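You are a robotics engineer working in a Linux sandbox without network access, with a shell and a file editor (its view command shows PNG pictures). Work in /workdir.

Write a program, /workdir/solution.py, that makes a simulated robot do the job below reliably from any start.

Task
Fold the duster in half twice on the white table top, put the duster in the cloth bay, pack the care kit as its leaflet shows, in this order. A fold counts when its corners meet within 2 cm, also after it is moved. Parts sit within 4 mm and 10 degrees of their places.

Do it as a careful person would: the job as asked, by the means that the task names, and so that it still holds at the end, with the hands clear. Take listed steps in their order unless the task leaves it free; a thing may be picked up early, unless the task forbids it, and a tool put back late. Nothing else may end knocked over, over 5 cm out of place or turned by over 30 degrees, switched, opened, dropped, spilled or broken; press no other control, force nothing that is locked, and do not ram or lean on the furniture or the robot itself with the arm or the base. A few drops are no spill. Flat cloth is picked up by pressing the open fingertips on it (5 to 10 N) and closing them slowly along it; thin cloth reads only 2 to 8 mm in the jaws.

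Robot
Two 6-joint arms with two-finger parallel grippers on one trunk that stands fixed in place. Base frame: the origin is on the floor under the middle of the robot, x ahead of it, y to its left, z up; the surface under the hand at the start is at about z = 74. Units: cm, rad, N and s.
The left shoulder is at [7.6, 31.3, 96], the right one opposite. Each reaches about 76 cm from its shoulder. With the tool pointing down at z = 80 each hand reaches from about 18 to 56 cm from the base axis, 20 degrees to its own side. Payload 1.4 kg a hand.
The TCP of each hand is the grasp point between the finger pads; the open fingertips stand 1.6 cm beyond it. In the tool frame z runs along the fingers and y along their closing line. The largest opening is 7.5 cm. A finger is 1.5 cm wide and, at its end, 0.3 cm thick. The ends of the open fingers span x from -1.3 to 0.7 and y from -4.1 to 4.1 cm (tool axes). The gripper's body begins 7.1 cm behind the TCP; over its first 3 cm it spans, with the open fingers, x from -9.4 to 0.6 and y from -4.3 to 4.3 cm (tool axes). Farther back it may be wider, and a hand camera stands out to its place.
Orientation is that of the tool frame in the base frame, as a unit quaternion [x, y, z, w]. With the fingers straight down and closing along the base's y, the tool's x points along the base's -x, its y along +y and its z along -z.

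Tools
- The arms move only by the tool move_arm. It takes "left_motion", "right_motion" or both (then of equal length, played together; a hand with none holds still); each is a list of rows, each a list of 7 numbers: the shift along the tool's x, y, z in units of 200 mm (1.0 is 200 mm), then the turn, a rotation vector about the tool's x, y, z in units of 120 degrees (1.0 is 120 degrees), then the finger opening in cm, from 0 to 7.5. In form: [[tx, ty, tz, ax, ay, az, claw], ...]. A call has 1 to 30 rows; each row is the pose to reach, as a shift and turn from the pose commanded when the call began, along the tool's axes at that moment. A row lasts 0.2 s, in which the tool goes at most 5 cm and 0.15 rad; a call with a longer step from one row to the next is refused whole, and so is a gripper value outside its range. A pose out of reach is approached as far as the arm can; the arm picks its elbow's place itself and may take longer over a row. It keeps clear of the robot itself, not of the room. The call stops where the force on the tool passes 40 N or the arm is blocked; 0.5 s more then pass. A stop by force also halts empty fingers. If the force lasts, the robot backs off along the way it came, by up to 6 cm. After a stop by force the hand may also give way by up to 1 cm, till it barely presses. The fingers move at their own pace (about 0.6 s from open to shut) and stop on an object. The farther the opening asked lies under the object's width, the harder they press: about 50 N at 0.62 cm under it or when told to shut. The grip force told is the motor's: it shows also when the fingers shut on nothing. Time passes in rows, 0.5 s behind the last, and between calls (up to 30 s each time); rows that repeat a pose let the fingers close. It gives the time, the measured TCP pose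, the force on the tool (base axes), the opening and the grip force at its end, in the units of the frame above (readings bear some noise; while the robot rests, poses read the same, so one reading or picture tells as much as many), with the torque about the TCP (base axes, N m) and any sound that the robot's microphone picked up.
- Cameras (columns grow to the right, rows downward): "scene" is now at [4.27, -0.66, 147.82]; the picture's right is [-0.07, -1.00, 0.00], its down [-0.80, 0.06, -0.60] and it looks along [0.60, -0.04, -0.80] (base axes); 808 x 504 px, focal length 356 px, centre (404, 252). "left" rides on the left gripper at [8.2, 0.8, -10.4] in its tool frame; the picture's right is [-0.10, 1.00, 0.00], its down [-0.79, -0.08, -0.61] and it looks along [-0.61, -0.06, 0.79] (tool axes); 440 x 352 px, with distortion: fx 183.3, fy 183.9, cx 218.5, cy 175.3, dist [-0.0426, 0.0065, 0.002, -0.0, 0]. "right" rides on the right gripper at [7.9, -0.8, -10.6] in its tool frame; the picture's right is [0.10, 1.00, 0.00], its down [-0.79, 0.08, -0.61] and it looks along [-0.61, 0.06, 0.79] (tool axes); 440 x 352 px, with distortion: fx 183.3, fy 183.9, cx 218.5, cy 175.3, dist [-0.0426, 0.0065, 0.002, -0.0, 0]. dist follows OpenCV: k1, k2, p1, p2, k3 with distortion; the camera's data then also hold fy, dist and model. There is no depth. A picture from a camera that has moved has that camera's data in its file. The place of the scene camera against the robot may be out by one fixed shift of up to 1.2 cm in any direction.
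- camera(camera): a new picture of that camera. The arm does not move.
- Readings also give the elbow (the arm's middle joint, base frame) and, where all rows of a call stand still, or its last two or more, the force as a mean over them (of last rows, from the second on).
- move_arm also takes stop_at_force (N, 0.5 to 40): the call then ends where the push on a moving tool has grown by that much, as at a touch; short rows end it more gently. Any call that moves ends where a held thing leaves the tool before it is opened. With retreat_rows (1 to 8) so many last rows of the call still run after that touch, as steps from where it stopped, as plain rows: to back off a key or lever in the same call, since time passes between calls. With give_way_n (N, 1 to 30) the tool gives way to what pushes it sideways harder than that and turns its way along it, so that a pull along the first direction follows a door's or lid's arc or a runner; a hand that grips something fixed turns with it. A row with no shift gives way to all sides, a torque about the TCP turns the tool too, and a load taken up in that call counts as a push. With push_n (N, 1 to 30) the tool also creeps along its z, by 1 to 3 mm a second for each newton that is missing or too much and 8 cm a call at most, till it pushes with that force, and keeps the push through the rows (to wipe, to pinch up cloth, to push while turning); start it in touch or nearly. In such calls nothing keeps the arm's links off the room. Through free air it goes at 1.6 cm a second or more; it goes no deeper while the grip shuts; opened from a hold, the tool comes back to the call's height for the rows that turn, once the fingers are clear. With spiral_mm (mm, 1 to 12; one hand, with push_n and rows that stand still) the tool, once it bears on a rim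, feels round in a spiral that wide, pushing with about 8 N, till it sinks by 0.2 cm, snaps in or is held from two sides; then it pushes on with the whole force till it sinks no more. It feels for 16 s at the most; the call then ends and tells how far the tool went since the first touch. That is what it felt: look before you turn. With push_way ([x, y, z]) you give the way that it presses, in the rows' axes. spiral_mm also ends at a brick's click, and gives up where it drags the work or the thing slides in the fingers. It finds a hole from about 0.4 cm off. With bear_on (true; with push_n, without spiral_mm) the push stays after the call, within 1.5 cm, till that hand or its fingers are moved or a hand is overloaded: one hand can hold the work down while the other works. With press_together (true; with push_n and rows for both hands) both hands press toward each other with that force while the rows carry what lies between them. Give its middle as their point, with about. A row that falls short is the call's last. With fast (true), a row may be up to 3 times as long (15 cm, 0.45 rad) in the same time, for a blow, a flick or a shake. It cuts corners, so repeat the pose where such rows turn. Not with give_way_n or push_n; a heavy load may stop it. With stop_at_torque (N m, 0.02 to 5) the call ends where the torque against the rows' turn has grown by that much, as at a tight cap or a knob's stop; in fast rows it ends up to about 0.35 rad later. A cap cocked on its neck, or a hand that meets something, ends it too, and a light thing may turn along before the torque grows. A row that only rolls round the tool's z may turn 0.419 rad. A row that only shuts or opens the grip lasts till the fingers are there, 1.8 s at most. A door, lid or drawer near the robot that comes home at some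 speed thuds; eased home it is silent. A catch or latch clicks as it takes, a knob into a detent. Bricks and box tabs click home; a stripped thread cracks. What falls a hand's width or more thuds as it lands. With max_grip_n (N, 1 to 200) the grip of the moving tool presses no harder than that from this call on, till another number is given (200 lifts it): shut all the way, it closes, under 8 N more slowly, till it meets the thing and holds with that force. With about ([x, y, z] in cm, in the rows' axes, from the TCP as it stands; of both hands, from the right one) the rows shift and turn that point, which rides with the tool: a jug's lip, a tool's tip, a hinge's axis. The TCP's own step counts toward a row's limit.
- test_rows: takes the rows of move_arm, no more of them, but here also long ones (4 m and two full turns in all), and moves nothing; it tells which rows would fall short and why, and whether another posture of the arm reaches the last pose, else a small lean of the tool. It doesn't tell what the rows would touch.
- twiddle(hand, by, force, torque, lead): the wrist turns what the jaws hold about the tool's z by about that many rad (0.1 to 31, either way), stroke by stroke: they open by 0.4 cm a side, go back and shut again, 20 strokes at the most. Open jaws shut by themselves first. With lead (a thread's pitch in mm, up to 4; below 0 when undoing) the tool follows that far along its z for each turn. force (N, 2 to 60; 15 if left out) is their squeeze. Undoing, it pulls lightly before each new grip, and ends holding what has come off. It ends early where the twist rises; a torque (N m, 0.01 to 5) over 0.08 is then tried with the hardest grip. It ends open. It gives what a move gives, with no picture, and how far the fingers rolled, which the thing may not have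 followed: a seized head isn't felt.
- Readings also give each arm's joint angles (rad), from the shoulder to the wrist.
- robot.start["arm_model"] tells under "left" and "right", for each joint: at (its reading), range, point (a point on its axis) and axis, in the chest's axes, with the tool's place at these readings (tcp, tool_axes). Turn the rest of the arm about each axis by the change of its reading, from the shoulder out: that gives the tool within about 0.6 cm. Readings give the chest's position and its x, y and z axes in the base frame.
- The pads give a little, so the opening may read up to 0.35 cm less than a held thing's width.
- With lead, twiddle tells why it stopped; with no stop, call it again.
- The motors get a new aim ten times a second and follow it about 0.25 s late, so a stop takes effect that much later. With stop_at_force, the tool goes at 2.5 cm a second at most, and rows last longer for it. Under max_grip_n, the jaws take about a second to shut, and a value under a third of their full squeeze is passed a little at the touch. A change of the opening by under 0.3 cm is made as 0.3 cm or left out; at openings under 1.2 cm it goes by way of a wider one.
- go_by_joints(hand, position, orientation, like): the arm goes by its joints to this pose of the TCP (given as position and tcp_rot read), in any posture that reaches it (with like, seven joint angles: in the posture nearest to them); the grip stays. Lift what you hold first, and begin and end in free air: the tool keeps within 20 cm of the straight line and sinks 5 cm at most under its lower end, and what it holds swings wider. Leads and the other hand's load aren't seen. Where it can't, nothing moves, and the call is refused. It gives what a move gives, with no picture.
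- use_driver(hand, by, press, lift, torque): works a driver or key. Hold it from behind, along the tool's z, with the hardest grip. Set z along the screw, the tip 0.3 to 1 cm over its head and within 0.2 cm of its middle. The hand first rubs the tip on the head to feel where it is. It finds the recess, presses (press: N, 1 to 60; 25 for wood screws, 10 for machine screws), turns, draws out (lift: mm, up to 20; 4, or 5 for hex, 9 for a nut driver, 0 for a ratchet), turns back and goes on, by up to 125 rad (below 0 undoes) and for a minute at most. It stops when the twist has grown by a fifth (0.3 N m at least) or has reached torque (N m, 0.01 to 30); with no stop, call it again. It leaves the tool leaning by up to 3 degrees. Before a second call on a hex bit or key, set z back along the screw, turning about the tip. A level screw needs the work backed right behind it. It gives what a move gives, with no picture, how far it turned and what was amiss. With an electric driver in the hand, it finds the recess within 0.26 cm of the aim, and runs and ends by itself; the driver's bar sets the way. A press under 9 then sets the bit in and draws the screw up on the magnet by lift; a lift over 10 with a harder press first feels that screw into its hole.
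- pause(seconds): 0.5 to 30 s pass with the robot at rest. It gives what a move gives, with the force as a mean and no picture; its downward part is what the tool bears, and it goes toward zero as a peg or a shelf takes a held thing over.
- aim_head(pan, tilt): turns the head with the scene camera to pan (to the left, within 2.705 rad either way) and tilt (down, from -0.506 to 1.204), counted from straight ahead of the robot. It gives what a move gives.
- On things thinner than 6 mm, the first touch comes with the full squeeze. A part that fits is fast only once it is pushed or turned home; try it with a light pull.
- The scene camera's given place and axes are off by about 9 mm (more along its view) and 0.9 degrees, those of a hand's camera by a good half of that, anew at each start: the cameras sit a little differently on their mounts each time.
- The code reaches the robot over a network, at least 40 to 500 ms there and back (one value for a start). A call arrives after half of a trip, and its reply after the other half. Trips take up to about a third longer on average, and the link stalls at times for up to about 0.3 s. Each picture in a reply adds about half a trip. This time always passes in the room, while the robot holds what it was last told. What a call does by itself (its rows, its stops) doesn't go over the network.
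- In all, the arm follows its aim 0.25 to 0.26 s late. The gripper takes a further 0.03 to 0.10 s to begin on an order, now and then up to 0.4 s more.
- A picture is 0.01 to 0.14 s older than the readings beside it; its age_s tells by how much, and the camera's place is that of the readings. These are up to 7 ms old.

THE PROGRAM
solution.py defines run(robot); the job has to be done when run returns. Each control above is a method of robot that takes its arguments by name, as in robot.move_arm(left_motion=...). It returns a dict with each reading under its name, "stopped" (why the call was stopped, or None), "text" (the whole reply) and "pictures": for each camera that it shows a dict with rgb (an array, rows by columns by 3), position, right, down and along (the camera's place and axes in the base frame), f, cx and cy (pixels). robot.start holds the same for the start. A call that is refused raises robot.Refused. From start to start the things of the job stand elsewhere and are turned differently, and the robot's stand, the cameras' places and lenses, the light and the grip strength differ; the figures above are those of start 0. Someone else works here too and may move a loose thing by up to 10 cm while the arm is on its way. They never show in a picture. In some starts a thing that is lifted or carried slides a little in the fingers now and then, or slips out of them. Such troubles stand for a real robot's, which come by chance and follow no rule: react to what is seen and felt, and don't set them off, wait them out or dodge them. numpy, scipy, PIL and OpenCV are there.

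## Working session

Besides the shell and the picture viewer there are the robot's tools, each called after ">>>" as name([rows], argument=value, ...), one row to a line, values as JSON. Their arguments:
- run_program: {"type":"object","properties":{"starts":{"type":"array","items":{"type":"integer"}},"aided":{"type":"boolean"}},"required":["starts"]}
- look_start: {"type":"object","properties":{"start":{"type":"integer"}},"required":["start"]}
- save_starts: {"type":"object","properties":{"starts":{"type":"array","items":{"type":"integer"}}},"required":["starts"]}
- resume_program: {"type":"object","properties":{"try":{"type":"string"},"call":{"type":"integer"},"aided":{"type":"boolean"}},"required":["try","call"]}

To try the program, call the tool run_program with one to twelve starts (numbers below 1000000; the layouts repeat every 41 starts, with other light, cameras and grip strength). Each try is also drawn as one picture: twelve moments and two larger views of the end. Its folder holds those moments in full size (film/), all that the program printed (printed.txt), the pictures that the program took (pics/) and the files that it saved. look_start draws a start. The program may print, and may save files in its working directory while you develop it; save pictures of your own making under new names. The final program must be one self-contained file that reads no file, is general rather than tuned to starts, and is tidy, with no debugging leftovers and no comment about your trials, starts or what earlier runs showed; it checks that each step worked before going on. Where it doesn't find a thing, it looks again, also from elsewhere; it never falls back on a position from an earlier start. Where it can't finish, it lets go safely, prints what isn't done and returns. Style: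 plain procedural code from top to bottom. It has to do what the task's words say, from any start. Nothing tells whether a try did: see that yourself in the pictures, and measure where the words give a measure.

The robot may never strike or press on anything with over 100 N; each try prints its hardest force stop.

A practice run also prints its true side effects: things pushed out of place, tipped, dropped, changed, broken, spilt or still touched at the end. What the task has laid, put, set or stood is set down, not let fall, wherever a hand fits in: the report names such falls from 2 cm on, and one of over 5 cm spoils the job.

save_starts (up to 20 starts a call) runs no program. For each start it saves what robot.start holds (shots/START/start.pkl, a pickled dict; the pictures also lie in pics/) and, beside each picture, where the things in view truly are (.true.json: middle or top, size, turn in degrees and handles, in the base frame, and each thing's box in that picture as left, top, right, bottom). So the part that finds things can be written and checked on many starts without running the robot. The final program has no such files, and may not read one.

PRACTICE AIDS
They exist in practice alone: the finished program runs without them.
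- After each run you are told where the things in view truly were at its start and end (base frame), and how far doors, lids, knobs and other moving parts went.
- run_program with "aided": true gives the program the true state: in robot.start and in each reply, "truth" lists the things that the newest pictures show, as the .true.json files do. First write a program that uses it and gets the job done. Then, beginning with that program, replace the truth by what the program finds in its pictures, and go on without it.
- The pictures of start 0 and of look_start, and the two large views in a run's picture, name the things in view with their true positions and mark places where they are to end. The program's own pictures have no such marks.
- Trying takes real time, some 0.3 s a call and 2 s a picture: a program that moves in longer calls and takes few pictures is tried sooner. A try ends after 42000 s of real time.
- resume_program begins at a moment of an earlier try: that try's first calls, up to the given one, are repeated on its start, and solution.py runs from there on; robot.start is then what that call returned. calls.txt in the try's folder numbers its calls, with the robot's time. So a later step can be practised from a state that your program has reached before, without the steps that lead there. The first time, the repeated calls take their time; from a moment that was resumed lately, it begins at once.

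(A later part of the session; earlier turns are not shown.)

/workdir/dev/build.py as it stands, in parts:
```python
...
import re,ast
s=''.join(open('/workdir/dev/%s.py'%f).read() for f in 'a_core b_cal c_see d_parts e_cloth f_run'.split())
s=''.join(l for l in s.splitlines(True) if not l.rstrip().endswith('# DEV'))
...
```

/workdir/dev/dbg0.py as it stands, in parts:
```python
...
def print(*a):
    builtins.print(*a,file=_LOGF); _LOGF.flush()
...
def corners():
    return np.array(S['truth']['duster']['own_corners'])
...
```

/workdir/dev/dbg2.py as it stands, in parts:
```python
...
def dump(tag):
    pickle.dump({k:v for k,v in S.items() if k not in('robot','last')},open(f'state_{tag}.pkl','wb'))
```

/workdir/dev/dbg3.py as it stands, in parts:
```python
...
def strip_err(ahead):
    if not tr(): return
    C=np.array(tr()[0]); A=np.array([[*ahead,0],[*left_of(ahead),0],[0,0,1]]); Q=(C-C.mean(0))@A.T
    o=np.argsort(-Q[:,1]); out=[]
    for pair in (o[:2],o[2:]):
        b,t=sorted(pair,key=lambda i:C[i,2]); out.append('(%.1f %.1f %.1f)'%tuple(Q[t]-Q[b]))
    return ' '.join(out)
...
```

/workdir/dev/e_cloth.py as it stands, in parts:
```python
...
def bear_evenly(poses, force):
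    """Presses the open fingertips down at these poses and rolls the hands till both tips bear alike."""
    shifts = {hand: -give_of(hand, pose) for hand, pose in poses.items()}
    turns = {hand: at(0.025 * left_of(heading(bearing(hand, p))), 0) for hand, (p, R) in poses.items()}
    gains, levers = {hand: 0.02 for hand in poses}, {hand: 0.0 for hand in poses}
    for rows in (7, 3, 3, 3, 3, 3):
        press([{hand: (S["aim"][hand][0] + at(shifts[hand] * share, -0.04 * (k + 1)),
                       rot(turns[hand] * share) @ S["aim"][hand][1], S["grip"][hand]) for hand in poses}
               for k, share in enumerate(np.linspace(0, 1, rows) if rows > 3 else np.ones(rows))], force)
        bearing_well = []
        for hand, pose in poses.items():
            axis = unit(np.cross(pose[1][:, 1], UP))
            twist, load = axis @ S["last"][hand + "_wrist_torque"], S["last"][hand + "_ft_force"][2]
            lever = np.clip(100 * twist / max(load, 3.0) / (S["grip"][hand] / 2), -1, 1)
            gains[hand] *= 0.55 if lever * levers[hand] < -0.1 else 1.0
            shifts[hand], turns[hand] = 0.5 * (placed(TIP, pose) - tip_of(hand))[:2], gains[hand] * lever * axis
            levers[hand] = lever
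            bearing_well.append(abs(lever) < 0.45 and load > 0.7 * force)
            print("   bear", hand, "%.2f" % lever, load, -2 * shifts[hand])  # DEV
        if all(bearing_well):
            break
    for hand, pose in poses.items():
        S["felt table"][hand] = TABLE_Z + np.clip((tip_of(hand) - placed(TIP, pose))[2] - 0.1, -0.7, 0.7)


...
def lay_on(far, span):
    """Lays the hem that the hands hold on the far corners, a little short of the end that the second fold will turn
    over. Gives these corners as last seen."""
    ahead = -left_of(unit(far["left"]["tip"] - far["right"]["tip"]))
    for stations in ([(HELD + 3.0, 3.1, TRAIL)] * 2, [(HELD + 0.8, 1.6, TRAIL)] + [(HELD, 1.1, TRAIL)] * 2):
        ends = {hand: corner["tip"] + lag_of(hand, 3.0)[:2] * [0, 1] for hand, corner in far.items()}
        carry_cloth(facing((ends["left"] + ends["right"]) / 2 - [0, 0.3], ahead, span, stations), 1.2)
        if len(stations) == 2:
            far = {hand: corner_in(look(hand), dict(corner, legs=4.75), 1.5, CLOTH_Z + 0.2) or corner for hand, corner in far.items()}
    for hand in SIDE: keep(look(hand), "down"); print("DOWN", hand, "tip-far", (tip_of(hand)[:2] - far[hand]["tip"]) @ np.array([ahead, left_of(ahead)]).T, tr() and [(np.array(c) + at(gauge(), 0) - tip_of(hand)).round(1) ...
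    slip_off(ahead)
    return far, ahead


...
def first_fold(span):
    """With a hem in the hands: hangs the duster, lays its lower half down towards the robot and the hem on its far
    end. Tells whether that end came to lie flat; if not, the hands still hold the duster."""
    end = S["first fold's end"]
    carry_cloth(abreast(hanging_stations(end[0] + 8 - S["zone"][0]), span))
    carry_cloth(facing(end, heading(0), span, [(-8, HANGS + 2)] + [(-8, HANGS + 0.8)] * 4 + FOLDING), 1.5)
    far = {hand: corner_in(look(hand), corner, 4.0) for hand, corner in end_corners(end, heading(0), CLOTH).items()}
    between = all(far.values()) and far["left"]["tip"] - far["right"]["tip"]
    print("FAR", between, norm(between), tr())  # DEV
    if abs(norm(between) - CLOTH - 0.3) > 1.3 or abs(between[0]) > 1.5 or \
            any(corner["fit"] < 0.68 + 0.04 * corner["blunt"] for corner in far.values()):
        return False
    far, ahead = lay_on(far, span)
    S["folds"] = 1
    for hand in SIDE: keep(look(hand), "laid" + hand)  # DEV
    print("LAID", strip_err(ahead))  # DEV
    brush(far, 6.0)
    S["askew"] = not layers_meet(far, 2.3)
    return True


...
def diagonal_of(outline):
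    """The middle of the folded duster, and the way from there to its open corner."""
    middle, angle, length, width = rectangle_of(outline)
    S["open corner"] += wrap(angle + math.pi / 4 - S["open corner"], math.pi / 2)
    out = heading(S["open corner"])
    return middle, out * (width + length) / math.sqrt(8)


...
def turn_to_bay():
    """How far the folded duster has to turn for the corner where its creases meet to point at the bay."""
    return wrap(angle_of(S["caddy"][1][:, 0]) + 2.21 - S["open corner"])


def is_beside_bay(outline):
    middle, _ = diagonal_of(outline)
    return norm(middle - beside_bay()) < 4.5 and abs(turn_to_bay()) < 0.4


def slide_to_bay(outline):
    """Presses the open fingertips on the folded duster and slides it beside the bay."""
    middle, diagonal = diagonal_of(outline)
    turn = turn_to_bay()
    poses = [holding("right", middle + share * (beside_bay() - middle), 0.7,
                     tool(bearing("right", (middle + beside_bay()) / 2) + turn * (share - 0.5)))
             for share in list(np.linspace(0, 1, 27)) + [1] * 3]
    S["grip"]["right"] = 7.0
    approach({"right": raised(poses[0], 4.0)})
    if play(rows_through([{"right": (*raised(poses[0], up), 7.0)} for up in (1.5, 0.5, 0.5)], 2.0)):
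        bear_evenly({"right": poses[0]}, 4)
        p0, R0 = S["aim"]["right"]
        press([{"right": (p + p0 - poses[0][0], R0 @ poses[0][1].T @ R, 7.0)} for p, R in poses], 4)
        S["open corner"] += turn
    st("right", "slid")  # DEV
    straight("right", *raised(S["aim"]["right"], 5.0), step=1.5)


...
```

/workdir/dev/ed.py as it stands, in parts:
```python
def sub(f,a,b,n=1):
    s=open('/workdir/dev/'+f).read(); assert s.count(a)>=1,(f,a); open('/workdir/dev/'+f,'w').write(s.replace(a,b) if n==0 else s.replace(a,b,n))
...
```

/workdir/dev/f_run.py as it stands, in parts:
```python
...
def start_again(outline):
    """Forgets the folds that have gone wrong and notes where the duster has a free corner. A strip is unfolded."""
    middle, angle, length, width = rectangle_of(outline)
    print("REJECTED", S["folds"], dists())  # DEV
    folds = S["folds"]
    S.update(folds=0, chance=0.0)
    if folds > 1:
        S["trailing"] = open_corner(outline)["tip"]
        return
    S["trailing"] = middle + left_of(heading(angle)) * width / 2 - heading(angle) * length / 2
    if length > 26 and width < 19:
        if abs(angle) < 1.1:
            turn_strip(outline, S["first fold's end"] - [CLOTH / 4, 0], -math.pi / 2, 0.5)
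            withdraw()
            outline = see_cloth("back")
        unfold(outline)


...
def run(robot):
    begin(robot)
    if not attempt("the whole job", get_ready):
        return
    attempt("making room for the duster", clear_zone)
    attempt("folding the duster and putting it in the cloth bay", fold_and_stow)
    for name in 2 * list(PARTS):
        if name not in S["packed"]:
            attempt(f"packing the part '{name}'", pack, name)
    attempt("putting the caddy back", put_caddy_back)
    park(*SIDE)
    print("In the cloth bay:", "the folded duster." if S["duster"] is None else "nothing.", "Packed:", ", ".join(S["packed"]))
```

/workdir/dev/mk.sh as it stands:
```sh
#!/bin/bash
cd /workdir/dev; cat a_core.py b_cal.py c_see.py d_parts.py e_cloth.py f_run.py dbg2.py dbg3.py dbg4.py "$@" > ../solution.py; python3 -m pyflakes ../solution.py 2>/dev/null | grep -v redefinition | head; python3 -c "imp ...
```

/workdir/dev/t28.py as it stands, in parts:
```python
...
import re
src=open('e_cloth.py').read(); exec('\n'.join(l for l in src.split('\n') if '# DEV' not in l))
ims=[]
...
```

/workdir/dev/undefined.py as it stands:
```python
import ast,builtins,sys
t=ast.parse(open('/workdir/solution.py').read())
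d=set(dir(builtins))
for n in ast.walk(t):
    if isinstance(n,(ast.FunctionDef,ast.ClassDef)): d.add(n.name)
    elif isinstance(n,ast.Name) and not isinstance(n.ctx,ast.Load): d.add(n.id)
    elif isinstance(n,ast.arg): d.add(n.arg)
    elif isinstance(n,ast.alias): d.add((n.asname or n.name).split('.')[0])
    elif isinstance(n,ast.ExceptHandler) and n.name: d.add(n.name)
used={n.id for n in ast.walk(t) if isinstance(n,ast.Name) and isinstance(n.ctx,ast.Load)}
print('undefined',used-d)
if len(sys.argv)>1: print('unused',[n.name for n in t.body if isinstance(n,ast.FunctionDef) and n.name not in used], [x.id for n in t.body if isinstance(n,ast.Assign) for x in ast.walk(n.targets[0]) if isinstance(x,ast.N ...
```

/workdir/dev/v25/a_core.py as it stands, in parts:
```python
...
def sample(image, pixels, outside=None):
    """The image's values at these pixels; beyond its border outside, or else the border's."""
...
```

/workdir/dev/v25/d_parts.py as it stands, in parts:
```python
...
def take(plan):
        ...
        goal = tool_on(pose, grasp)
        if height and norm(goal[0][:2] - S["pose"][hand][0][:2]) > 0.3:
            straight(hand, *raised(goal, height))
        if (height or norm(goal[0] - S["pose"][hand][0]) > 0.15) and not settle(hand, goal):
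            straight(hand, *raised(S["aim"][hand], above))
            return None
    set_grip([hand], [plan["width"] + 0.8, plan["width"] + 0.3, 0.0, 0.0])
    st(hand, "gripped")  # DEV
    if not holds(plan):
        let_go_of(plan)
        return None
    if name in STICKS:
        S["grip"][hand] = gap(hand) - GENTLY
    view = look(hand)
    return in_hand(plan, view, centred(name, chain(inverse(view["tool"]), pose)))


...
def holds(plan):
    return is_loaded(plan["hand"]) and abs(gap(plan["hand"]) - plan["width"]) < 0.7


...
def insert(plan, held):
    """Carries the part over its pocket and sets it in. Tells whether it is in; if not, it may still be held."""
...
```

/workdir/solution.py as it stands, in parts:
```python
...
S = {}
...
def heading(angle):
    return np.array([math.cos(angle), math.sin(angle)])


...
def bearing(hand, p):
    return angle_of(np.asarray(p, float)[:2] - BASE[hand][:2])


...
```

```bash
cd /workdir/dev; cat > /tmp/e.py <<'E'
import sys; sys.path.insert(0,'/workdir/dev')
from ed import *
sub('f_run.py','''    folds = S["folds"]
    S.update(folds=0, chance=0.0)
''','''    folds = S["folds"]
    print(f"The duster is not neat {('after one fold', 'after two folds', 'in the bay')[folds - 1]}: beginning anew.")
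    S.update(folds=0, chance=0.0)
''')
sub('f_run.py','''    print("In the cloth bay:", "the folded duster." if S["duster"] is None else "nothing.", "Packed:", ", ".join(S["packed"]))''',
'''    print("In place:", ", ".join(["duster"] * (S["duster"] is None) + S["packed"]))''')
sub('d_parts.py','''        if not holds(plan):
            break
    S["lost at"] = S["pose"][hand][0]
    return False''','''        if not holds(plan):
            print(f"The part '{name}' has slipped.")
            break
    S["lost at"] = S["pose"][hand][0]
    return False''')
E
python3 /tmp/e.py; python3 build.py; awk 'length>128 {print FILENAME":"NR": "$0}' ../solution.py; sed -n '/^def sample(image/,/^def find_table/p' ../solution.py | sed -n '12,480p'
```

```text
2757 lines; longest 137
../solution.py:1685:             blunt = sample(inside, (shift + np.array([[1.1, 1.1], [1.7, 0.5], [0.5, 1.7]]) @ [a, b] - steps[0]) / 0.1).mean() < 0
../solution.py:1998:     way = [(here, 8 + 2 * level_at(here)), (0.6 * here + 0.4 * (S["zone"] + [12, 0]), 28), (first + [2, 6 * side], 39), (first, 39),
../solution.py:2063:     whole = openness(outline) > 0.72 and length > CLOTH - 0.6 and span > 25 and not any(corner.get("blunt", True) for corner in seen)
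../solution.py:2171:         due = {hand: corner for hand, corner in corners.items() if S["ears"][end, hand][0] < corner["ear"] < S["ears"][end, hand][1]}
../solution.py:2263:             far = {hand: corner_in(look(hand), dict(corner, legs=4.75), 1.5, CLOTH_Z + 0.2) or corner for hand, corner in far.items()}
../solution.py:2279:     levels = {hand: S["felt table"][hand] + level_at(corner["tip"] + start * corner["inward"]) for hand, corner in corners.items()}
../solution.py:2336:     if play(rows_through([{hand: (*raised(pose, up), 0.0) for hand, pose in frames[0].items()} for up in (1.5, 0.3, 0.3)], 2.0)):
../solution.py:2416:     open_along(ahead, [(0.8, 0.4, 0), (1.6, 1, 0), (2.4, 1.6, 0), (3.2, 2.2, 0.2), (4, 3, 0.6), (4, 3.5, 1.6), (4, 3.8, 3), (4, 3.8, 4)])

# ---------------------------------------------------------------- calibration

# Poses of the left hand (x, y, z, yaw, pitch, roll) from which it surveys the room; the right hand mirrors them.
SURVEY = [(26, 38, 95, 0.3, 0.0, 0.0), (38, 34, 93, -0.5, 0.15, 0.25), (47, 30, 95, 0.1, 0.55, 0.0),
          (30, 24, 94, 0.6, 0.0, 0.0), (25, 22, 99, -0.3, 0.2, -0.3), (45, 12, 94, -0.45, 0.5, 0.25),
          (32, 10, 94, -1.2, 0.05, 0.0), (34, 8, 93, 0.1, 0.1, -0.25)]
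FINGER_POINTS = np.array([[0.72, 3.86, 1.38], [0.72, -3.86, 1.38]])
NO_CHANGE = (np.zeros(3), np.eye(3))


def gripper_silhouette(views):
    """What stays dark in all of a hand's pictures is its own gripper. Gives that mask and the fingertips' pixels."""
    brightest = np.max([view["rgb"].max(2) for view in views], 0)
    fine = cv2.resize(brightest, None, fx=4, fy=4, interpolation=cv2.INTER_CUBIC)
    tips = []
    for guess in project(dict(views[0], pose=S["fix"][views[0]["name"]]["told mount"]), FINGER_POINTS):
        corner = ((guess + 0.5) * 4).astype(int) - 80
        patch = fine[corner[1]:corner[1] + 190, corner[0]:corner[0] + 160]
        level = (np.percentile(patch, 5) + np.median(patch[:40])) / 2
        _, labels, stats, _ = cv2.connectedComponentsWithStats((patch < level).astype(np.uint8))
        rows, columns = np.nonzero(labels == 1 + np.argmax(stats[1:, cv2.CC_STAT_AREA]))
        tips.append((corner + [columns[rows < rows.min() + 4].mean() + 0.5, rows.min()]) / 4 - 0.5)
    return (brightest < level).astype(np.uint8), np.array(tips)


def features(cam, hidden):
    """The picture's key points as rays with descriptors, and its straight edges as normals of their planes."""
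    grey = cv2.cvtColor(cam["rgb"], cv2.COLOR_RGB2GRAY)
    free = 1 - cv2.dilate(hidden, np.ones((15, 15), np.uint8))
    points, marks = cv2.SIFT_create(1500, contrastThreshold=0.015).detectAndCompute(
        np.uint8(np.sqrt(grey / 255) * 255), free)
    ends = cv2.createLineSegmentDetector().detect(grey)[0].reshape(-1, 2, 2)
    ends = ends[(np.linalg.norm(ends[:, 0] - ends[:, 1], axis=1) > 25) & (sample(free, ends.mean(1)) > 0)]
    return {"rays": sights(cam, np.array([point.pt for point in points]) - 0.25),
            "marks": np.sqrt(marks / marks.sum(1, keepdims=True)),
            "edges": unit(np.cross(sights(cam, ends[:, 0]), sights(cam, ends[:, 1])))}


def matching_rays(a, b, pose_a, pose_b, slack):
    """Pairs of key points that look alike and whose rays meet within slack."""
    rays_a, rays_b, base = a["rays"] @ pose_a[1].T, b["rays"] @ pose_b[1].T, unit(pose_b[0] - pose_a[0])
    meet = (np.abs(unit(np.cross(base, rays_a)) @ rays_b.T) < slack) & \
           ((rays_a @ base)[:, None] > rays_b @ base - slack)
    alike = np.where(meet, a["marks"] @ b["marks"].T, 0)
    i, j = np.arange(len(alike)), alike.argmax(1)
    best, mutual = alike[i, j], alike.argmax(0)[j] == i
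    alike[i, j] = 0
    good = mutual & (best > 0.88) & (1 - best < 0.62 * (1 - alike.max(1)))
    return np.stack([a["rays"][i[good]], b["rays"][j[good]]], 1)


def arm_fix(hand, change, lean):
    """Joint offsets, the column's shift and lean, and the tool's offset on the wrist, from 15 and 2 numbers."""
    tilt = rot([*lean, 0])
    return {"joints": change[:6], "base": (BASE[hand] - tilt @ BASE[hand] + change[6:9], tilt),
            "tool": nudged(NO_CHANGE, change[9:15])}


def fit_calibration(views):
    """Adjusts the arms and the scene camera till all pictures agree and the room's edges are plumb and level."""
    arm = [0.012, 0.012, 0.004, 0.03, 0.03, 0.04, 0.8, 0.25, 0.1] + [0.05] * 3 + [0.006] * 3
    backlash = [0.0025, 0.0008, 0.0008, 0.0014, 0.002, 0.002]
    spread = np.array(2 * arm + [0.015] * 2 + [1.0] * 3 + [0.02] * 3 + len(views) * backlash)
    found = [features(view, S["own gripper"].get(view["name"], 0 * view["rgb"][..., 0])) for view in views]
    joints = [view["name"] in SIDE and joints_for(
        view["name"], *chain(view["pose"], inverse(S["fix"][view["name"]]["told mount"]))) for view in views]

    def fixes(x):
        return {"left": arm_fix("left", x[:15], x[30:32]), "right": arm_fix("right", x[15:30], x[30:32])}

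    def poses(x):
        result, fix = [], fixes(x)
        for view, q, play_now in zip(views, joints, x[38:].reshape(-1, 6)):
            name = view["name"]
            if name == "scene":
                result.append(nudged(view["pose"], x[32:38]))
            else:
                wrist = chain(fix[name]["base"], pose_for(name, q + fix[name]["joints"] + play_now))
                result.append(chain(chain(wrist, fix[name]["tool"]), S["fix"][name]["mount"]))
        return result

    def errors(x):
        p, R = (np.array(part) for part in zip(*poses(x)))
        a, b = np.einsum("nkij,nkj->kni", R[pairs], rays)
        base = p[pairs[:, 1]] - p[pairs[:, 0]]
        miss = (np.cross(base, a) * b).sum(1) / np.linalg.norm(np.hstack([np.cross(base, a), np.cross(base, b)]), axis=1)
        return np.concatenate([miss, (R[edge_view, edge_axis] * edges).sum(1)])

    x = np.zeros(len(spread))
    for slack, edge_slack, scales in ((0.13, 0.0, (0.05, 0.02, 0.008)), (0.03, 0.03, (0.01, 0.005)),
                                      (0.012, 0.012, (0.004, 0.004))):
        now = poses(x)
        matches = {(i, j): matching_rays(found[i], found[j], now[i], now[j], slack)
                   for i in range(len(views)) for j in range(i)}
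        matches = {pair: both for pair, both in matches.items() if len(both) >= 4}
        pairs = np.array([pair for pair, both in matches.items() for _ in both])
        rays = np.vstack(list(matches.values()))
        edge_view = np.concatenate([np.full(len(one["edges"]), i) for i, one in enumerate(found)])
        edges = np.vstack([one["edges"] for one in found])
        off_axis = np.abs(np.vstack([one["edges"] @ pose[1].T for one, pose in zip(found, now)]))
        straight_ones = off_axis.min(1) < edge_slack
        edge_view, edges, edge_axis = edge_view[straight_ones], edges[straight_ones], off_axis.argmin(1)[straight_ones]
        x = robust_fit(errors, x, spread, scales)
    for hand, fix in fixes(x).items():
        S["fix"][hand].update(fix)
    S["fix"]["scene"] = x[32:38]
    return int((np.abs(errors(x)[:len(pairs)]) < 0.005).sum())


def fit_mount(hand, views, tools):
    """Finds how the camera sits on the gripper from where the fingertips show in its pictures."""
    told = [chain(inverse(held_at), view["pose"]) for view, held_at in zip(views, tools)]
    told = (np.mean([p for p, _ in told], 0), Rotation.from_matrix([R for _, R in told]).mean().as_matrix())
    S["fix"][hand]["told mount"] = told
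    S["own gripper"][hand], tips = gripper_silhouette(views)
    change = robust_fit(lambda x: (project(dict(views[0], pose=nudged(told, x)), FINGER_POINTS) - tips).ravel(),
                        np.zeros(6), [12.0] * 3 + [0.15] * 3, (10, 10))
    S["fix"][hand]["mount"] = nudged(told, change)


def calibrate():
    """Surveys the room with all three cameras and works out the arms' and cameras' errors. Gives the pictures."""
    S["grip"] = {hand: OPEN for hand in SIDE}
    park("left", "right")
    note(S["robot"].aim_head(pan=0.0, tilt=1.03))
    views, tools = [raw_picture("scene")], {hand: [] for hand in SIDE}
    for both in zip(SURVEY, SURVEY[::-1]):
        travel({hand: [(np.array([x, y * SIDE[hand], z], float), tool(yaw * SIDE[hand], pitch, roll * SIDE[hand]))]
                for hand, (x, y, z, yaw, pitch, roll) in zip(SIDE, both)})
        note(S["robot"].pause(seconds=0.5))
        for hand in SIDE:
            views.append(raw_picture(hand))
            tools[hand].append(S["read"][hand])
    park("left", "right")
    for hand in SIDE:
        fit_mount(hand, [view for view in views if view["name"] == hand], tools[hand])
    if fit_calibration(views) < 250:
        raise Failed("the cameras' pictures could not be brought to agree")
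    note(S["last"])
    for hand in SIDE:
        S["aim"][hand] = true_pose(hand, S["sent"][hand])
    return [calibrated(view) for view in views]


def begin(robot):
    S.clear()
    S.update(robot=robot, read={}, pose={}, sent={}, aim={}, grip={hand: OPEN for hand in SIDE},
             fix={hand: arm_fix(hand, np.zeros(15), np.zeros(2)) for hand in SIDE})
    S.update({"own gripper": {}, "dice": np.random.default_rng(0)})
    note(robot.start)
    resync("left", "right")


# ---------------------------------------------------------------- shapes

# Colours against the table's white: log red/green, log green/blue and log brightness, then their tolerances.
COLOURS = {"red": (0.95, 0.05, -0.9, 0.25, 0.12, 0.6), "green": (-0.52, 0.45, -0.9, 0.2, 0.18, 0.6),
           "amber": (0.46, 0.58, -1.0, 0.11, 0.23, 0.5), "cork": (0.245, 0.375, -0.45, 0.06, 0.08, 0.5),
           "brown": (0.29, 0.19, -1.15, 0.09, 0.08, 0.4), "black": (0.0, -0.03, -1.35, 0.07, 0.08, 0.35),
           "yellow": (0.19, 0.87, -0.5, 0.08, 0.2, 0.6), "cream": (0.055, 0.13, -0.35, 0.07, 0.09, 0.6),
           "white": (0.0, 0.025, -0.15, 0.06, 0.06, 0.55), "foam": (-0.15, 0.08, -1.2, 0.1, 0.1, 0.45),
           "card": (0.3, 0.35, -0.6, 0.1, 0.12, 0.6)}

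# Along a finger: z, the x of its back and its thickness, in tool axes.
FINGER = [(1.6, -0.9, 0.25), (0.0, -2.0, 0.45), (-1.0, -2.6, 0.65), (-2.0, -3.3, 1.1), (-3.0, -4.0, 1.55),
          (-4.0, -4.7, 1.95), (-5.0, -5.5, 2.3), (-6.0, -6.3, 2.7), (-7.0, -7.0, 3.0)]


def shape_of(size, is_round, edges, skin):
    """edges: (point, direction, normal, other normal, is a crease); skin: (point, normal, colour)."""
    return {"size": np.array(size), "round": is_round, "edges": [np.array(column) for column in zip(*edges)],
            "skin": [np.array(column) for column in zip(*skin)]}


def box_shape(size, colour):
    half, axes, edges, skin = np.array(size) / 2, np.eye(3), [], []
    for i, j, k in ((0, 1, 2), (1, 2, 0), (2, 0, 1)):
        count = max(3, round(size[i] * 1.2))
        for a in (1, -1):
            for b in (1, -1):
                edges += [(half * (a * axes[j] + b * axes[k] + t * axes[i]), axes[i], a * axes[j], b * axes[k], True)
                          for t in np.linspace(-1, 1, 2 * count + 1)[1::2] * 0.9]
                skin += [(half * (a * axes[i] + 0.45 * b * axes[j] + t * axes[k]), a * axes[i], colour)
                         for t in (-0.5, 0.5)]
    return shape_of(size, False, edges, skin)


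def round_shape(sections):
    """A body of revolution from (lower z, its radius, upper z, its radius, colour), bottom first."""
    height, width, edges, skin = sections[-1][2], 2 * max(section[1] for section in sections), [], []
    for n in range(24):
        out, before, after = (at(heading((n + d) * math.pi / 12), 0) for d in (0, -0.5, 0.5))
        for k, (z0, r0, z1, r1, colour) in enumerate(sections):
            low, high = out * r0 + UP * (z0 - height / 2), out * r1 + UP * (z1 - height / 2)
            slope = UP * (r0 - r1) / (z1 - z0)
            count = max(2, round((z1 - z0) * 1.2))
            edges += [(low + (high - low) * t, unit(high - low), before + slope, after + slope, False)
                      for t in np.linspace(0, 1, 2 * count + 1)[1::2]]
            if k == 0 or colour != sections[k - 1][4]:
                edges.append((low, np.cross(UP, out), out, -UP if k == 0 else out, True))
            if n % 3 == 0:
                skin.append(((low + high) / 2, unit(out + slope), colour))
        edges.append((high, np.cross(UP, out), out, UP, True))
        if n % 4 == 0:
            skin.append((high - out * r1 / 2, UP, colour))
    return shape_of((width, width, height), True, edges, skin)


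# The kit's parts in the leaflet's order, with the frame at their middle and z along their upright axis.
PARTS = {"pot": round_shape([(0, 1.6, 3.9, 1.6, "white"), (4.0, 1.47, 5.8, 1.47, "red")]),
         "tin": round_shape([(0, 2.87, 4.6, 2.9, "green")]),
         "bottle": round_shape([(0, 2.17, 2.0, 2.17, "amber"), (2.0, 2.18, 7.3, 2.18, "cream"),
                                (7.3, 2.25, 9.6, 1.05, "amber"), (9.65, 1.22, 11.2, 1.22, "black")]),
         "cork": box_shape((5.7, 2.7, 7.5), "cork"),
         **{colour: box_shape((1.9, 1.9, 6.0), colour) for colour in ("black", "brown", "yellow", "white")}}
STICKS = ("black", "brown", "yellow", "white")

# The caddy, with its frame on the table under its middle and x towards the cloth bay.
FOAM_Z, RIM_Z, FLOOR_Z = 3.05, 3.4, 0.4
CADDY_HALF, BAY_X, BAY_HALF = np.array([17.35, 11.0]), 6.35, 10.6
ROUND_POCKETS = {"bottle": (-8.7, 6.8, 2.3), "tin": (-8.7, 0.0, 3.0), "pot": (-8.7, -6.8, 1.7)}
FRONT_ROW_X, STICK_POCKETS_Y, LABEL_X = -14.93, (-9.15, -5.45, 5.45, 9.15), -16.69


def level_edges(x, y, half_x, half_y, z, spacing, sides=(0, 1, 2, 3)):
    """Edge points round a level rectangle; its sides are counted from the far one to the left."""
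    edges = []
    for side in sides:
        out = at(heading(side * math.pi / 2), 0)
        along = np.cross(UP, out)
        count = max(2, round(2 * (half_x if side % 2 else half_y) / spacing))
        edges += [([x, y, z] + (out + t * along) * [half_x, half_y, 0], along, UP, UP, True)
                  for t in np.linspace(-1, 1, 2 * count + 1)[1::2] * 0.92]
    return edges


def caddy_shape():
    edges, skin = level_edges(FRONT_ROW_X, 0, 1.41, 2.96, FOAM_Z, 0.7), []
    for x, y, radius in ROUND_POCKETS.values():
        for out in (at(heading(n * math.pi / 12), 0) for n in range(24)):
            edges.append(([x, y, FOAM_Z] + out * radius, np.cross(UP, out), UP, UP, True))
    for y in STICK_POCKETS_Y:
        edges += level_edges(FRONT_ROW_X, y, 1.01, 1.01, FOAM_Z, 0.65)
        edges += level_edges(LABEL_X, y, 0.55, 1.33, FOAM_Z, 0.65, (0, 1, 3))
    edges += level_edges(BAY_X, 0, 11.0, 11.0, RIM_Z, 1.3, (0, 1, 3))
    edges += level_edges(BAY_X, 0, BAY_HALF, BAY_HALF, RIM_Z, 1.3)
    edges += level_edges(-11.0, 0, 6.35, 11.0, FOAM_Z, 1.1, (1, 2, 3))
    for y in np.linspace(-10, 10, 7):
        skin += [([x, y, FOAM_Z], UP, "foam") for x in (-5.2, -12.3, -13.2)]
        skin += [([x, y, RIM_Z], UP, "card") for x in (-3.5, 6.0, 16.0)]
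    return shape_of((34.7, 22.0, RIM_Z), False, edges, skin)


CADDY = caddy_shape()
TABLE_HALF = np.array([35.0, 60.2])
TABLE = shape_of((*2 * TABLE_HALF, 0), False, level_edges(0, 0, *TABLE_HALF, 0, 2.0, (0, 1, 3)),
                 [([x, y, 0], UP, "white") for x in (-15, 10, 31) for y in (-56, 25, 56)])


def finger_points(opening, side):
    return np.array([[x, side * (opening / 2 + y), z] for z, back, thick in FINGER
                     for x in np.linspace(0.7, back, 4) for y in (0, thick)])


# ---------------------------------------------------------------- seeing things

def studied(cam):
    """Adds to a picture what the searches need: what the robot itself hides, its colours and its edges."""
    rgb = cam["rgb"]
    pixels = np.dstack(np.meshgrid(np.arange(1.5, rgb.shape[1], 4), np.arange(1.5, rgb.shape[0], 4)))
    on_plate = np.zeros(pixels.shape[:2], bool)
    for level in PLATE[2] + np.array([0.2, -4.0, -8.0]):
        x, y, _ = np.moveaxis(on_plane(cam, pixels, level), -1, 0)
        on_plate |= (x < PLATE[0] + 1.2) & (np.abs(y) < PLATE[1]) & (cam["pose"][0][2] > level)
    hidden = cv2.resize(np.uint8(on_plate), rgb.shape[1::-1])
    if cam["name"] in SIDE:
        mounted = dict(cam, pose=S["fix"][cam["name"]]["mount"])
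        below = int(project(mounted, [0.7, 0, -5.5])[1])
        hidden[below:] |= S["own gripper"][cam["name"]][below:]
        for side in (1, -1):
            cv2.fillPoly(hidden, [cv2.convexHull(np.int32(project(mounted, finger_points(cam["gap"], side)) + 0.5))], 1)
        hidden = cv2.dilate(hidden, np.ones((7, 7), np.uint8))
    table = np.stack(np.meshgrid(np.arange(20.0, 75, 1.5), np.arange(-65.0, 45, 1.5), TABLE_Z), -1).reshape(-1, 3)
    seen = sample(rgb * (1 - hidden[..., None]), project(cam, table), 0).astype(float)
    seen = seen[(seen.min(1) > 0.68 * seen.max(1)) & (seen.min(1) > 0.6 * np.percentile(seen.min(1), 99))]
    logs = np.log((rgb + 6.0) / ((np.median(seen, 0) if len(seen) > 8 else np.full(3, 165.0)) + 6)).astype(np.float32)
    root = np.sqrt(rgb.astype(np.float32) + 4)
    soft = cv2.GaussianBlur(root, (0, 0), 0.9)
    across, down = cv2.Sobel(soft, -1, 1, 0, scale=1 / 8), cv2.Sobel(soft, -1, 0, 1, scale=1 / 8)
    return dict(cam, free=1 - hidden, root=root, likeness={},
                tones=np.dstack([logs[..., 0] - logs[..., 1], logs[..., 1] - logs[..., 2], logs.mean(2)]),
                slopes=np.dstack([(across ** 2).sum(2), (across * down).sum(2), (down ** 2).sum(2)]))


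def look(name):
    return studied(picture(name))


def likeness(view, colour):
    """For each pixel, from 0 to 1, how well it has this colour."""
    if colour not in view["likeness"]:
        centre, tolerance = np.float32(COLOURS[colour]).reshape(2, 3)
        view["likeness"][colour] = np.exp(-0.5 * (((view["tones"] - centre) / tolerance) ** 2).sum(2))
    return view["likeness"][colour]


def edges_seen(shape, view, places, R):
    """For the shape at each of the places: its edge points, their pixels and normals, and which of them show."""
    points, directions, normals, others, crease = shape["edges"]
    points = places[:, None] + points @ R.T
    to_camera = view["pose"][0] - points
    first, second = ((to_camera * (n @ R.T)).sum(-1) > 0 for n in (normals, others))
    pixels = project(view, points)
    along = unit(project(view, points + 0.05 * directions @ R.T) - pixels)
    shows = ((first != second) | (first & crease)) & (sample(view["free"], pixels, 0) > 0)
    return points, pixels, along[..., ::-1] * [-1, 1], shows


def support(shape, views, places, R, shaded=False):
    """For each of the places, from 0 to 1, how well the pictures show the shape's edges and colours there.
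    In the shade of a hand, colours count for little."""
    sums = np.zeros((4, len(places)))
    for view in views:
        _, pixels, normals, shows = edges_seen(shape, view, places, R)
        slopes, nx, ny = sample(view["slopes"], pixels), normals[..., 0], normals[..., 1]
        square = slopes[..., 0] * nx * nx + 2 * slopes[..., 1] * nx * ny + slopes[..., 2] * ny * ny
        total = slopes[..., 0] + slopes[..., 2]
        sums[:2] += [(shows * (square / (total + 0.015)) ** 3).sum(1), shows.sum(1)]
        points, normals, colours = shape["skin"]
        points = places[:, None] + points @ R.T
        pixels = project(view, points)
        shows = ((unit(view["pose"][0] - points) * (normals @ R.T)).sum(-1) > 0.2) & (sample(view["free"], pixels, 0) > 0)
        for colour in set(colours):
            some = colours == colour
            sums[2] += (sample(likeness(view, colour), pixels[:, some]) * shows[:, some]).sum(1)
        sums[3] += shows.sum(1)
    return sums[0] / (sums[1] + 5) * np.minimum(1, 0.75 * shaded + sums[2] / (sums[3] + 1) / 0.5)


def nearest_edges(view, pixels, normals, reach):
    """Looks along each normal for the picture's edge; gives its pixel and whether there is one."""
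    steps = np.arange(-reach - 1, reach + 1.01, 0.5)
    lines = pixels[:, None] + steps[:, None] * normals[:, None]
    profile = sum(sample(view["root"], lines + k * normals[:, None, ::-1] * [1, -1]) for k in (-1, 0, 1)) / 3
    slope, steps = np.linalg.norm(profile[:, 2:] - profile[:, :-2], axis=2), steps[1:-1]
    peaks = (slope[:, 1:-1] >= slope[:, 2:]) & (slope[:, 1:-1] >= slope[:, :-2])
    best = np.argmax(peaks * np.sqrt(slope[:, 1:-1]) * np.exp(-0.5 * (steps[1:-1] / reach) ** 2), 1) + 1
    before, top, after = (slope[np.arange(len(best)), best + k] for k in (-1, 0, 1))
    offset = steps[best] + 0.25 * np.clip((before - after) / np.minimum(before - 2 * top + after, -1e-6), -1, 1)
    return pixels + offset[:, None] * normals, (top > 0.15) & peaks.any(1)


def fit_pose(shape, views, pose, spread, reaches=(5, 3, 2, 1.5)):
    """Shifts and turns the pose, by about spread (x, y, z and three turns), till the shape's edges fit."""
    change = np.zeros(6)
    for reach in reaches:
        p, R = nudged(pose, change)
        targets = []
        for view in views:
            _, pixels, normals, shows = (a[0] for a in edges_seen(shape, view, p[None], R))
            if shows.sum() > 5:
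                found, good = nearest_edges(view, pixels[shows], normals[shows], reach)
                targets.append((view, shape["edges"][0][shows][good], found[good], normals[shows][good]))

        def errors(x):
            place, axes = nudged(pose, x)
            return np.concatenate([((project(view, place + points @ axes.T) - found) * normals).sum(1)
                                   for view, points, found, normals in targets])

        if targets:
            change = robust_fit(errors, change, np.maximum(spread, 1e-5), (reach / 3,))
    return nudged(pose, change)


def grid(low, high, step):
    return np.stack(np.meshgrid(*(np.arange(a, b + 1e-6, step) for a, b in zip(low, high))), -1).reshape(-1, 2)


def best_pose(shape, views, spots, z, turns, shaded=False):
    """Tries the shape at these spots in each of the turns and polishes the best. Gives its support and pose."""
    places = np.column_stack([spots, np.full(len(spots), z)])
    scores = np.array([support(shape, views, places, R, shaded) for R in turns])
    best = (0.0, None)
    for index in np.argsort(-scores, axis=None)[:4]:
        turn, place = divmod(index, len(spots))
        upright = shape["round"] and turns[turn][2, 2] > 0.5
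        p, R = fit_pose(shape, views, (places[place], turns[turn]), [1, 1, 0, 0, 0, 0 if upright else 0.3], (3, 2, 1.5))
        best = max(best, (float(support(shape, views, p[None], R, shaded)[0]), (p, R)), key=lambda pair: pair[0])
    return best


def upper_part(shape, low):
    """The shape without what lies below low in its own frame."""
    return dict(shape, **{key: [column[shape[key][0][:, 2] > low] for column in shape[key]] for key in ("edges", "skin")})


def stances(name, fallen):
    """The ways in which a part can rest on the table: the height of its middle, and its axes at all headings."""
    shape = PARTS[name]
    if not fallen:
        period = math.pi if name == "cork" else math.pi / 2
        yaws = [0.0] if shape["round"] else np.arange(0, period, math.pi / 10)
        return [(shape["size"][2] / 2, [rot([0, 0, yaw]) for yaw in yaws])]
    yaws = np.arange(0, 2 * math.pi if shape["round"] else math.pi, math.pi / 12)
    return [(shape["size"][down] / 2, [rot([0, 0, yaw]) @ rot(math.pi / 2 * np.eye(3)[1 - down]) for yaw in yaws])
            for down in ((0, 1) if name == "cork" else (0,))]


def colour_votes(colour, views, spots, heights):
    """How much the pictures show this colour, and not a wide patch of it, at these levels over each spot."""
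    votes, seen = np.zeros(len(spots)), np.ones(len(spots))
    for view in views:
        like = likeness(view, colour)
        if colour == "white":
            light = view["tones"][..., 2]
            around = cv2.medianBlur(np.uint8(np.clip(128 + 100 * light, 0, 255)), 31) / np.float32(100) - 1.28
            like = like * cv2.GaussianBlur(np.minimum(np.abs(light - around), 0.15), (0, 0), 2)
        like = like - 0.8 * cv2.blur(like, (41, 41))
        for height in heights:
            pixels = project(view, np.column_stack([spots, np.full(len(spots), height)]))
            free = sample(view["free"], pixels, 0)
            votes += free * sample(like, pixels)
            seen += free
    return votes / seen


def find_part(name, views, spots, level, fallen):
    """The best pose of the part resting on this level at one of the spots, with its support."""
    best, colour = (0.0, None), {"pot": "red", "tin": "green", "bottle": "amber"}.get(name, name)
    for half, turns in stances(name, fallen):
        heights = {"pot": [4.6, 5.6], "bottle": [6.3, 7.3]}.get(name, [0.4 * half, half, 1.9 * half])
        votes = colour_votes(colour, views, spots, level + np.array([half] if fallen else heights))
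        if fallen and name in ("pot", "bottle"):
            votes = np.max([colour_votes(colour, views, spots + (2.0 if name == "pot" else 2.8) * heading(angle),
                                         [level + half]) for angle in np.arange(8) * math.pi / 4], 0)
        elif name == "bottle":
            votes = np.minimum(votes, colour_votes("black", views, spots, [level + 10.2, level + 11.2])) + 0.1 * votes
        tried = spots[np.argsort(-votes)[:(400 if name in ("white", "bottle") else 120) * (3 if fallen else 1)]]
        best = max(best, best_pose(PARTS[name], views, tried, level + half, turns), key=lambda pair: pair[0])
    return best


def find_caddy(views):
    """The caddy's pose and its support; its dark foam and its card bay tell where to try it."""
    spots = grid((18, -75), (80, 20), 1.5)
    points, _, colours = CADDY["skin"]
    best = (-1.0, None, None)
    for yaw in np.arange(-0.6, 0.61, 0.1):
        places = np.column_stack([spots, np.full(len(spots), TABLE_Z)])[:, None] + points @ rot([0, 0, yaw]).T
        votes = sum(sample(likeness(view, colour), project(view, places[:, colours == colour]), 0).sum(1)
                    for view in views for colour in set(colours))
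        best = max(best, (votes.max(), spots[votes.argmax()], yaw), key=lambda entry: entry[0])
    _, spot, yaw = best
    return best_pose(CADDY, views, grid(spot - 2.4, spot + 2.4, 0.4), TABLE_Z,
                     [rot([0, 0, yaw + turn]) for turn in np.arange(-0.12, 0.121, 0.03)])


# ---------------------------------------------------------------- what stands where

SEEN = 0.3


def find_table(view):
```

```bash
cd /workdir/dev; cp ../solution.py /tmp/before.py; cat > /tmp/e.py <<'E'
import sys; sys.path.insert(0,'/workdir/dev')
from ed import *
f='e_cloth.py'
sub(f,'''blunt = sample(inside, (shift + np.array([[1.1, 1.1], [1.7, 0.5], [0.5, 1.7]]) @ [a, b] - steps[0]) / 0.1).mean() < 0''',
'''blunt = sample(inside, (shift + np.array([[1.1, 1.1], [1.7, 0.5], [0.5, 1.7]]) @ [a, b]
                                    - steps[0]) / 0.1).mean() < 0''')
sub(f,''' 28), (first + [2, 6 * side], 39), (first, 39),
           (0.9 * first + 0.1 * last, 34), (0.1 * first + 0.9 * last, 4), (last, 2)]''',''' 28), (first + [2, 6 * side], 39),
           (first, 39), (0.9 * first + 0.1 * last, 34), (0.1 * first + 0.9 * last, 4), (last, 2)]''')
sub(f,'''span > 25 and not any(''','''span > 25 and \\
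        not any(''')
sub(f,'''corners.items() if S["ears"][end, hand][0]''','''corners.items()
               if S["ears"][end, hand][0]''')
sub(f,'''CLOTH_Z + 0.2) or corner for hand''','''CLOTH_Z + 0.2) or corner
                   for hand''')
sub(f,'''start * corner["inward"]) for hand, corner in corners.items()}
    behind''','''start * corner["inward"])
              for hand, corner in corners.items()}
    behind''')
sub(f,'''frames[0].items()} for up in (1.5, 0.3, 0.3)], 2.0)):''','''frames[0].items()}
                          for up in (1.5, 0.3, 0.3)], 2.0)):''')
sub(f,'''(4, 3, 0.6), (4, 3.5, 1.6), (4, 3.8, 3)''','''(4, 3, 0.6), (4, 3.5, 1.6),
                       (4, 3.8, 3)''')
E
python3 /tmp/e.py; python3 build.py; python3 -c "
import ast
print(ast.dump(ast.parse(open('/tmp/before.py').read()))==ast.dump(ast.parse(open('/workdir/solution.py').read())))"; python3 undefined.py 1; timeout 100 python3 t14.py | tail -18; mkdir -p v26; cp a_core.py b_cal.py c_see.py d_parts.py e_cloth.py f_run.py ../solution.py v26/
python3 - <<'E'
# names used in a function of the final file before/without being bound (left by stripped lines)
import ast,builtins
src=open('/workdir/solution.py').read(); t=ast.parse(src)
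for fn in [n for n in t.body if isinstance(n,ast.FunctionDef)]:
    st={x.id for x in ast.walk(fn) if isinstance(x,ast.Name) and isinstance(x.ctx,ast.Store)}|{a.arg for a in ast.walk(fn) if isinstance(a,ast.arg)}
    ld={x.id for x in ast.walk(fn) if isinstance(x,ast.Name) and isinstance(x.ctx,ast.Load)}
    if st-ld-{'_'}: print(fn.name,'never read',st-ld-{'_'})
E
sed -n '/^def take_both_layers/,/^def with_strip/p' ../solution.py | sed -n 14,40p; grep -n "# DEV" e_cloth.py | grep -E "look\(|picture\(|show\(|watch\(|patted\(" | cut -c1-110; sed -n '/^def show/,/^def /p;/^def patted/,/^def /p' dbg*.py | cut -c1-200
```

```text
2764 lines; longest 128
True
undefined set()
unused ['run'] []
(1.5, 20, 10) False by_point 0 57
(0.8, 22, 22) False by_corner 0 28
(1.57, 29, 20) False by_edge 0 28
(1.57, 29, 28.8) False brush 0 21
(1.57, 29, 28.8) False by_edge 1 82
(1.57, 29, 14.5) False by_edge 1 17
(0, 29, 14.5) False by_edge 2 81
(0, 14.6, 14.5) False by_edge 2 17
(0, 14.6, 14.5) False by_edge 3 26
(0, 14.6, 14.5) True by_edge 3 25
(1.57, 29, 14.5) False by_edge 0 28
(0, 29, 14.5) False by_edge 0 52
(1.57, 29.6, 29.6) False brush 0 21
(1.57, 29.6, 29.6) False by_edge 1 82
bear_evenly never read {'R'}
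by_ends never read {'outline'}
by_point never read {'outline'}
first_fold never read {'ahead'}
slide_to_bay never read {'diagonal'}
    hold = corner_hold("right", corners["right"], 1, 0.12, 2.7, 2.6)
    if hold is None:
        raise LostHold
    corner = corner + take_up({"right": hold}, layers=2)["right"]["corner"]["tip"] - corners["right"]["tip"]
    crease, S["grip"]["left"] = tip_of("right")[:2], 6.0
    carry_cloth({"right": [crease_up(share) for share in (0.35, 0.6, 0.8, 1, 1)]}, 1.0)
    outline = see_cloth()
    moved = max(outline[np.linalg.norm(outline - corner, axis=1) < 5], default=corner,
                key=lambda point: point @ (0.38 * along - 0.92 * ahead)) - corner
    corner = corner + along * (moved @ along) + ahead * np.clip(moved @ ahead - 0.55, -2.0, 0.6)
    p, R, _ = under_hem(-1.5, 4.0)
    approach({"left": (p + at(5 * along, 0), R)})
    play(rows_through([{"left": under_hem(-1.5, height)} for height in (3.5, 2.0, 2.0, 2.0)], 1.0))
    behind = lag_of("left", 1.5)
    play(rows_through([{"left": under_hem(depth, 1.1)} for depth in (-0.7, 1.6, 1.6)], 0.8))
    for height in (1.1, 1.6):
        if play([{"left": under_hem(1.6, height, opening)} for opening in (*np.arange(gap("left"), 0.6, -0.4), 0, 0, 0)]):
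            break
    if not all(map(has_cloth, SIDE)) or not 0.185 < gap("left") < 0.3:
        play(rows_through([{"left": under_hem(-3, 4.0, 3.0)}], 0.5))
        travel({"right": [crease_up(share) for share in (0.8, 0.6, 0.4, 0.15)]}, 1.0)
        raise LostHold


def with_strip(corner, span, stations):
350:    picture(list(poses)[0])  # DEV
723:    for hand in SIDE: keep(look(hand), "down"); print("DOWN", hand, "tip-far", (tip_of(hand)[:2] - far[han
748:        patted("brush%d" % k, corners, levels)  # DEV
752:            patted("level", corners, S["felt table"])  # DEV
755:        patted("pressed", corners, levels)  # DEV
757:    patted("free", corners, levels)  # DEV
774:    for hand in SIDE: keep(look(hand), "laid" + hand)  # DEV
848:    print("behind", behind); show("ready", ahead)  # DEV
850:    show("in", ahead)  # DEV
854:    show("shut", ahead)  # DEV
888:        show("lay", ahead)  # DEV
892:    show("down", ahead)  # DEV
896:    keep(look("left"), "Lreleased"); print("RELEASED", layers(ahead))  # DEV
962:    watch("right", "got"); print("GOT", layers(heading(S["open corner"] - math.pi / 4)))  # DEV
967:    watch("right", "tow"); print("TOW", layers(heading(S["open corner"] - math.pi / 4)))  # DEV
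def patted(tag, corners, levels):
    for hand, corner in corners.items():
        if tag in PAT_PICS: keep(look(hand), 'pat' + tag + hand)
        A = np.array([[*corner['inward'], 0], [*left_of(corner['inward']), 0], [0, 0, 1]])
        print('   pat', tag, hand, (tip_of(hand) - at(corner['tip'], levels[hand])) @ A.T, S['last'][hand + '_ft_force'],
              tag in PAT_PICS and tr() and [((np.array(c) + at(gauge() - corner['tip'], -74.1)) @ A.T).round(1).tolist() for c in tr()[0] if norm(c[:2] - corner['tip']) < 12])


def more_views(hand, corner):
def show(tag, a):
    keep(look('left'), 'L' + tag)
    if not tr(): return
    A = np.array([[*a, 0], [*-left_of(a), 0], [0, 0, 1]]); O = at(S['P0'], 74)
    C = np.array(tr()[0])[S['layers']] + at(gauge(), 0)
    print('SHOW', tag, 'top/bot', ((C[2:] - O) @ A.T).round(1).tolist(), 'L', ((tip_of('left') - O) @ A.T).round(1), 'K', ((tip_of('right') - O) @ A.T).round(1),
          'in tool', ((C[2:] - tip_of('left')) @ S['pose']['left'][1]).round(1).tolist(), 'F', S['last']['left_ft_force'][2], gap('left'), gap('right'), 'far', ((C[:2] - O) @ A.T).round(1).tolist())
```

```bash
cd /workdir/dev; cat > /tmp/e.py <<'E'
import sys; sys.path.insert(0,'/workdir/dev')
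from ed import *
f='e_cloth.py'
sub(f,'    return far, ahead\n','    return far\n')
sub(f,'far, ahead = lay_on(far, span)','far = lay_on(far, span)')
sub(f,'print("LAID", strip_err(ahead))','print("LAID", strip_err(heading(0)))')
sub(f,'''    middle, diagonal = diagonal_of(outline)
    turn = turn_to_bay()''','''    middle, _ = diagonal_of(outline)
    turn = turn_to_bay()''')
sub(f,'''bearing(hand, p))), 0) for hand, (p, R) in''','''bearing(hand, p))), 0) for hand, (p, _) in''')
E
python3 /tmp/e.py; python3 build.py; python3 undefined.py 1; timeout 100 python3 t14.py | tail -18 | cut -c1-60 | sed -n '5p;10p;14p'; cp e_cloth.py ../solution.py v26/; grep -n "CLOTH_TIME" ../solution.py; grep -c "DEV\|truth\|pickle" ../solution.py; md5sum ../solution.py; pgrep -af "t47|t14"
```

```text
2764 lines; longest 128
undefined set()
unused ['run'] []
(1.57, 29, 28.8) False by_edge 1 82
(0, 14.6, 14.5) True by_edge 3 25
(1.57, 29.6, 29.6) False by_edge 1 82
2652:CLOTH_TIME = 8000
2701:    while S["last"]["time"] < CLOTH_TIME or S["folds"]:
2706:            if work_on_duster(outline, 1.75 if S["last"]["time"] < 0.75 * CLOTH_TIME else 2.0):
0
5bc18fb352e4c932278f1a6ec38cb7bf  ../solution.py
```

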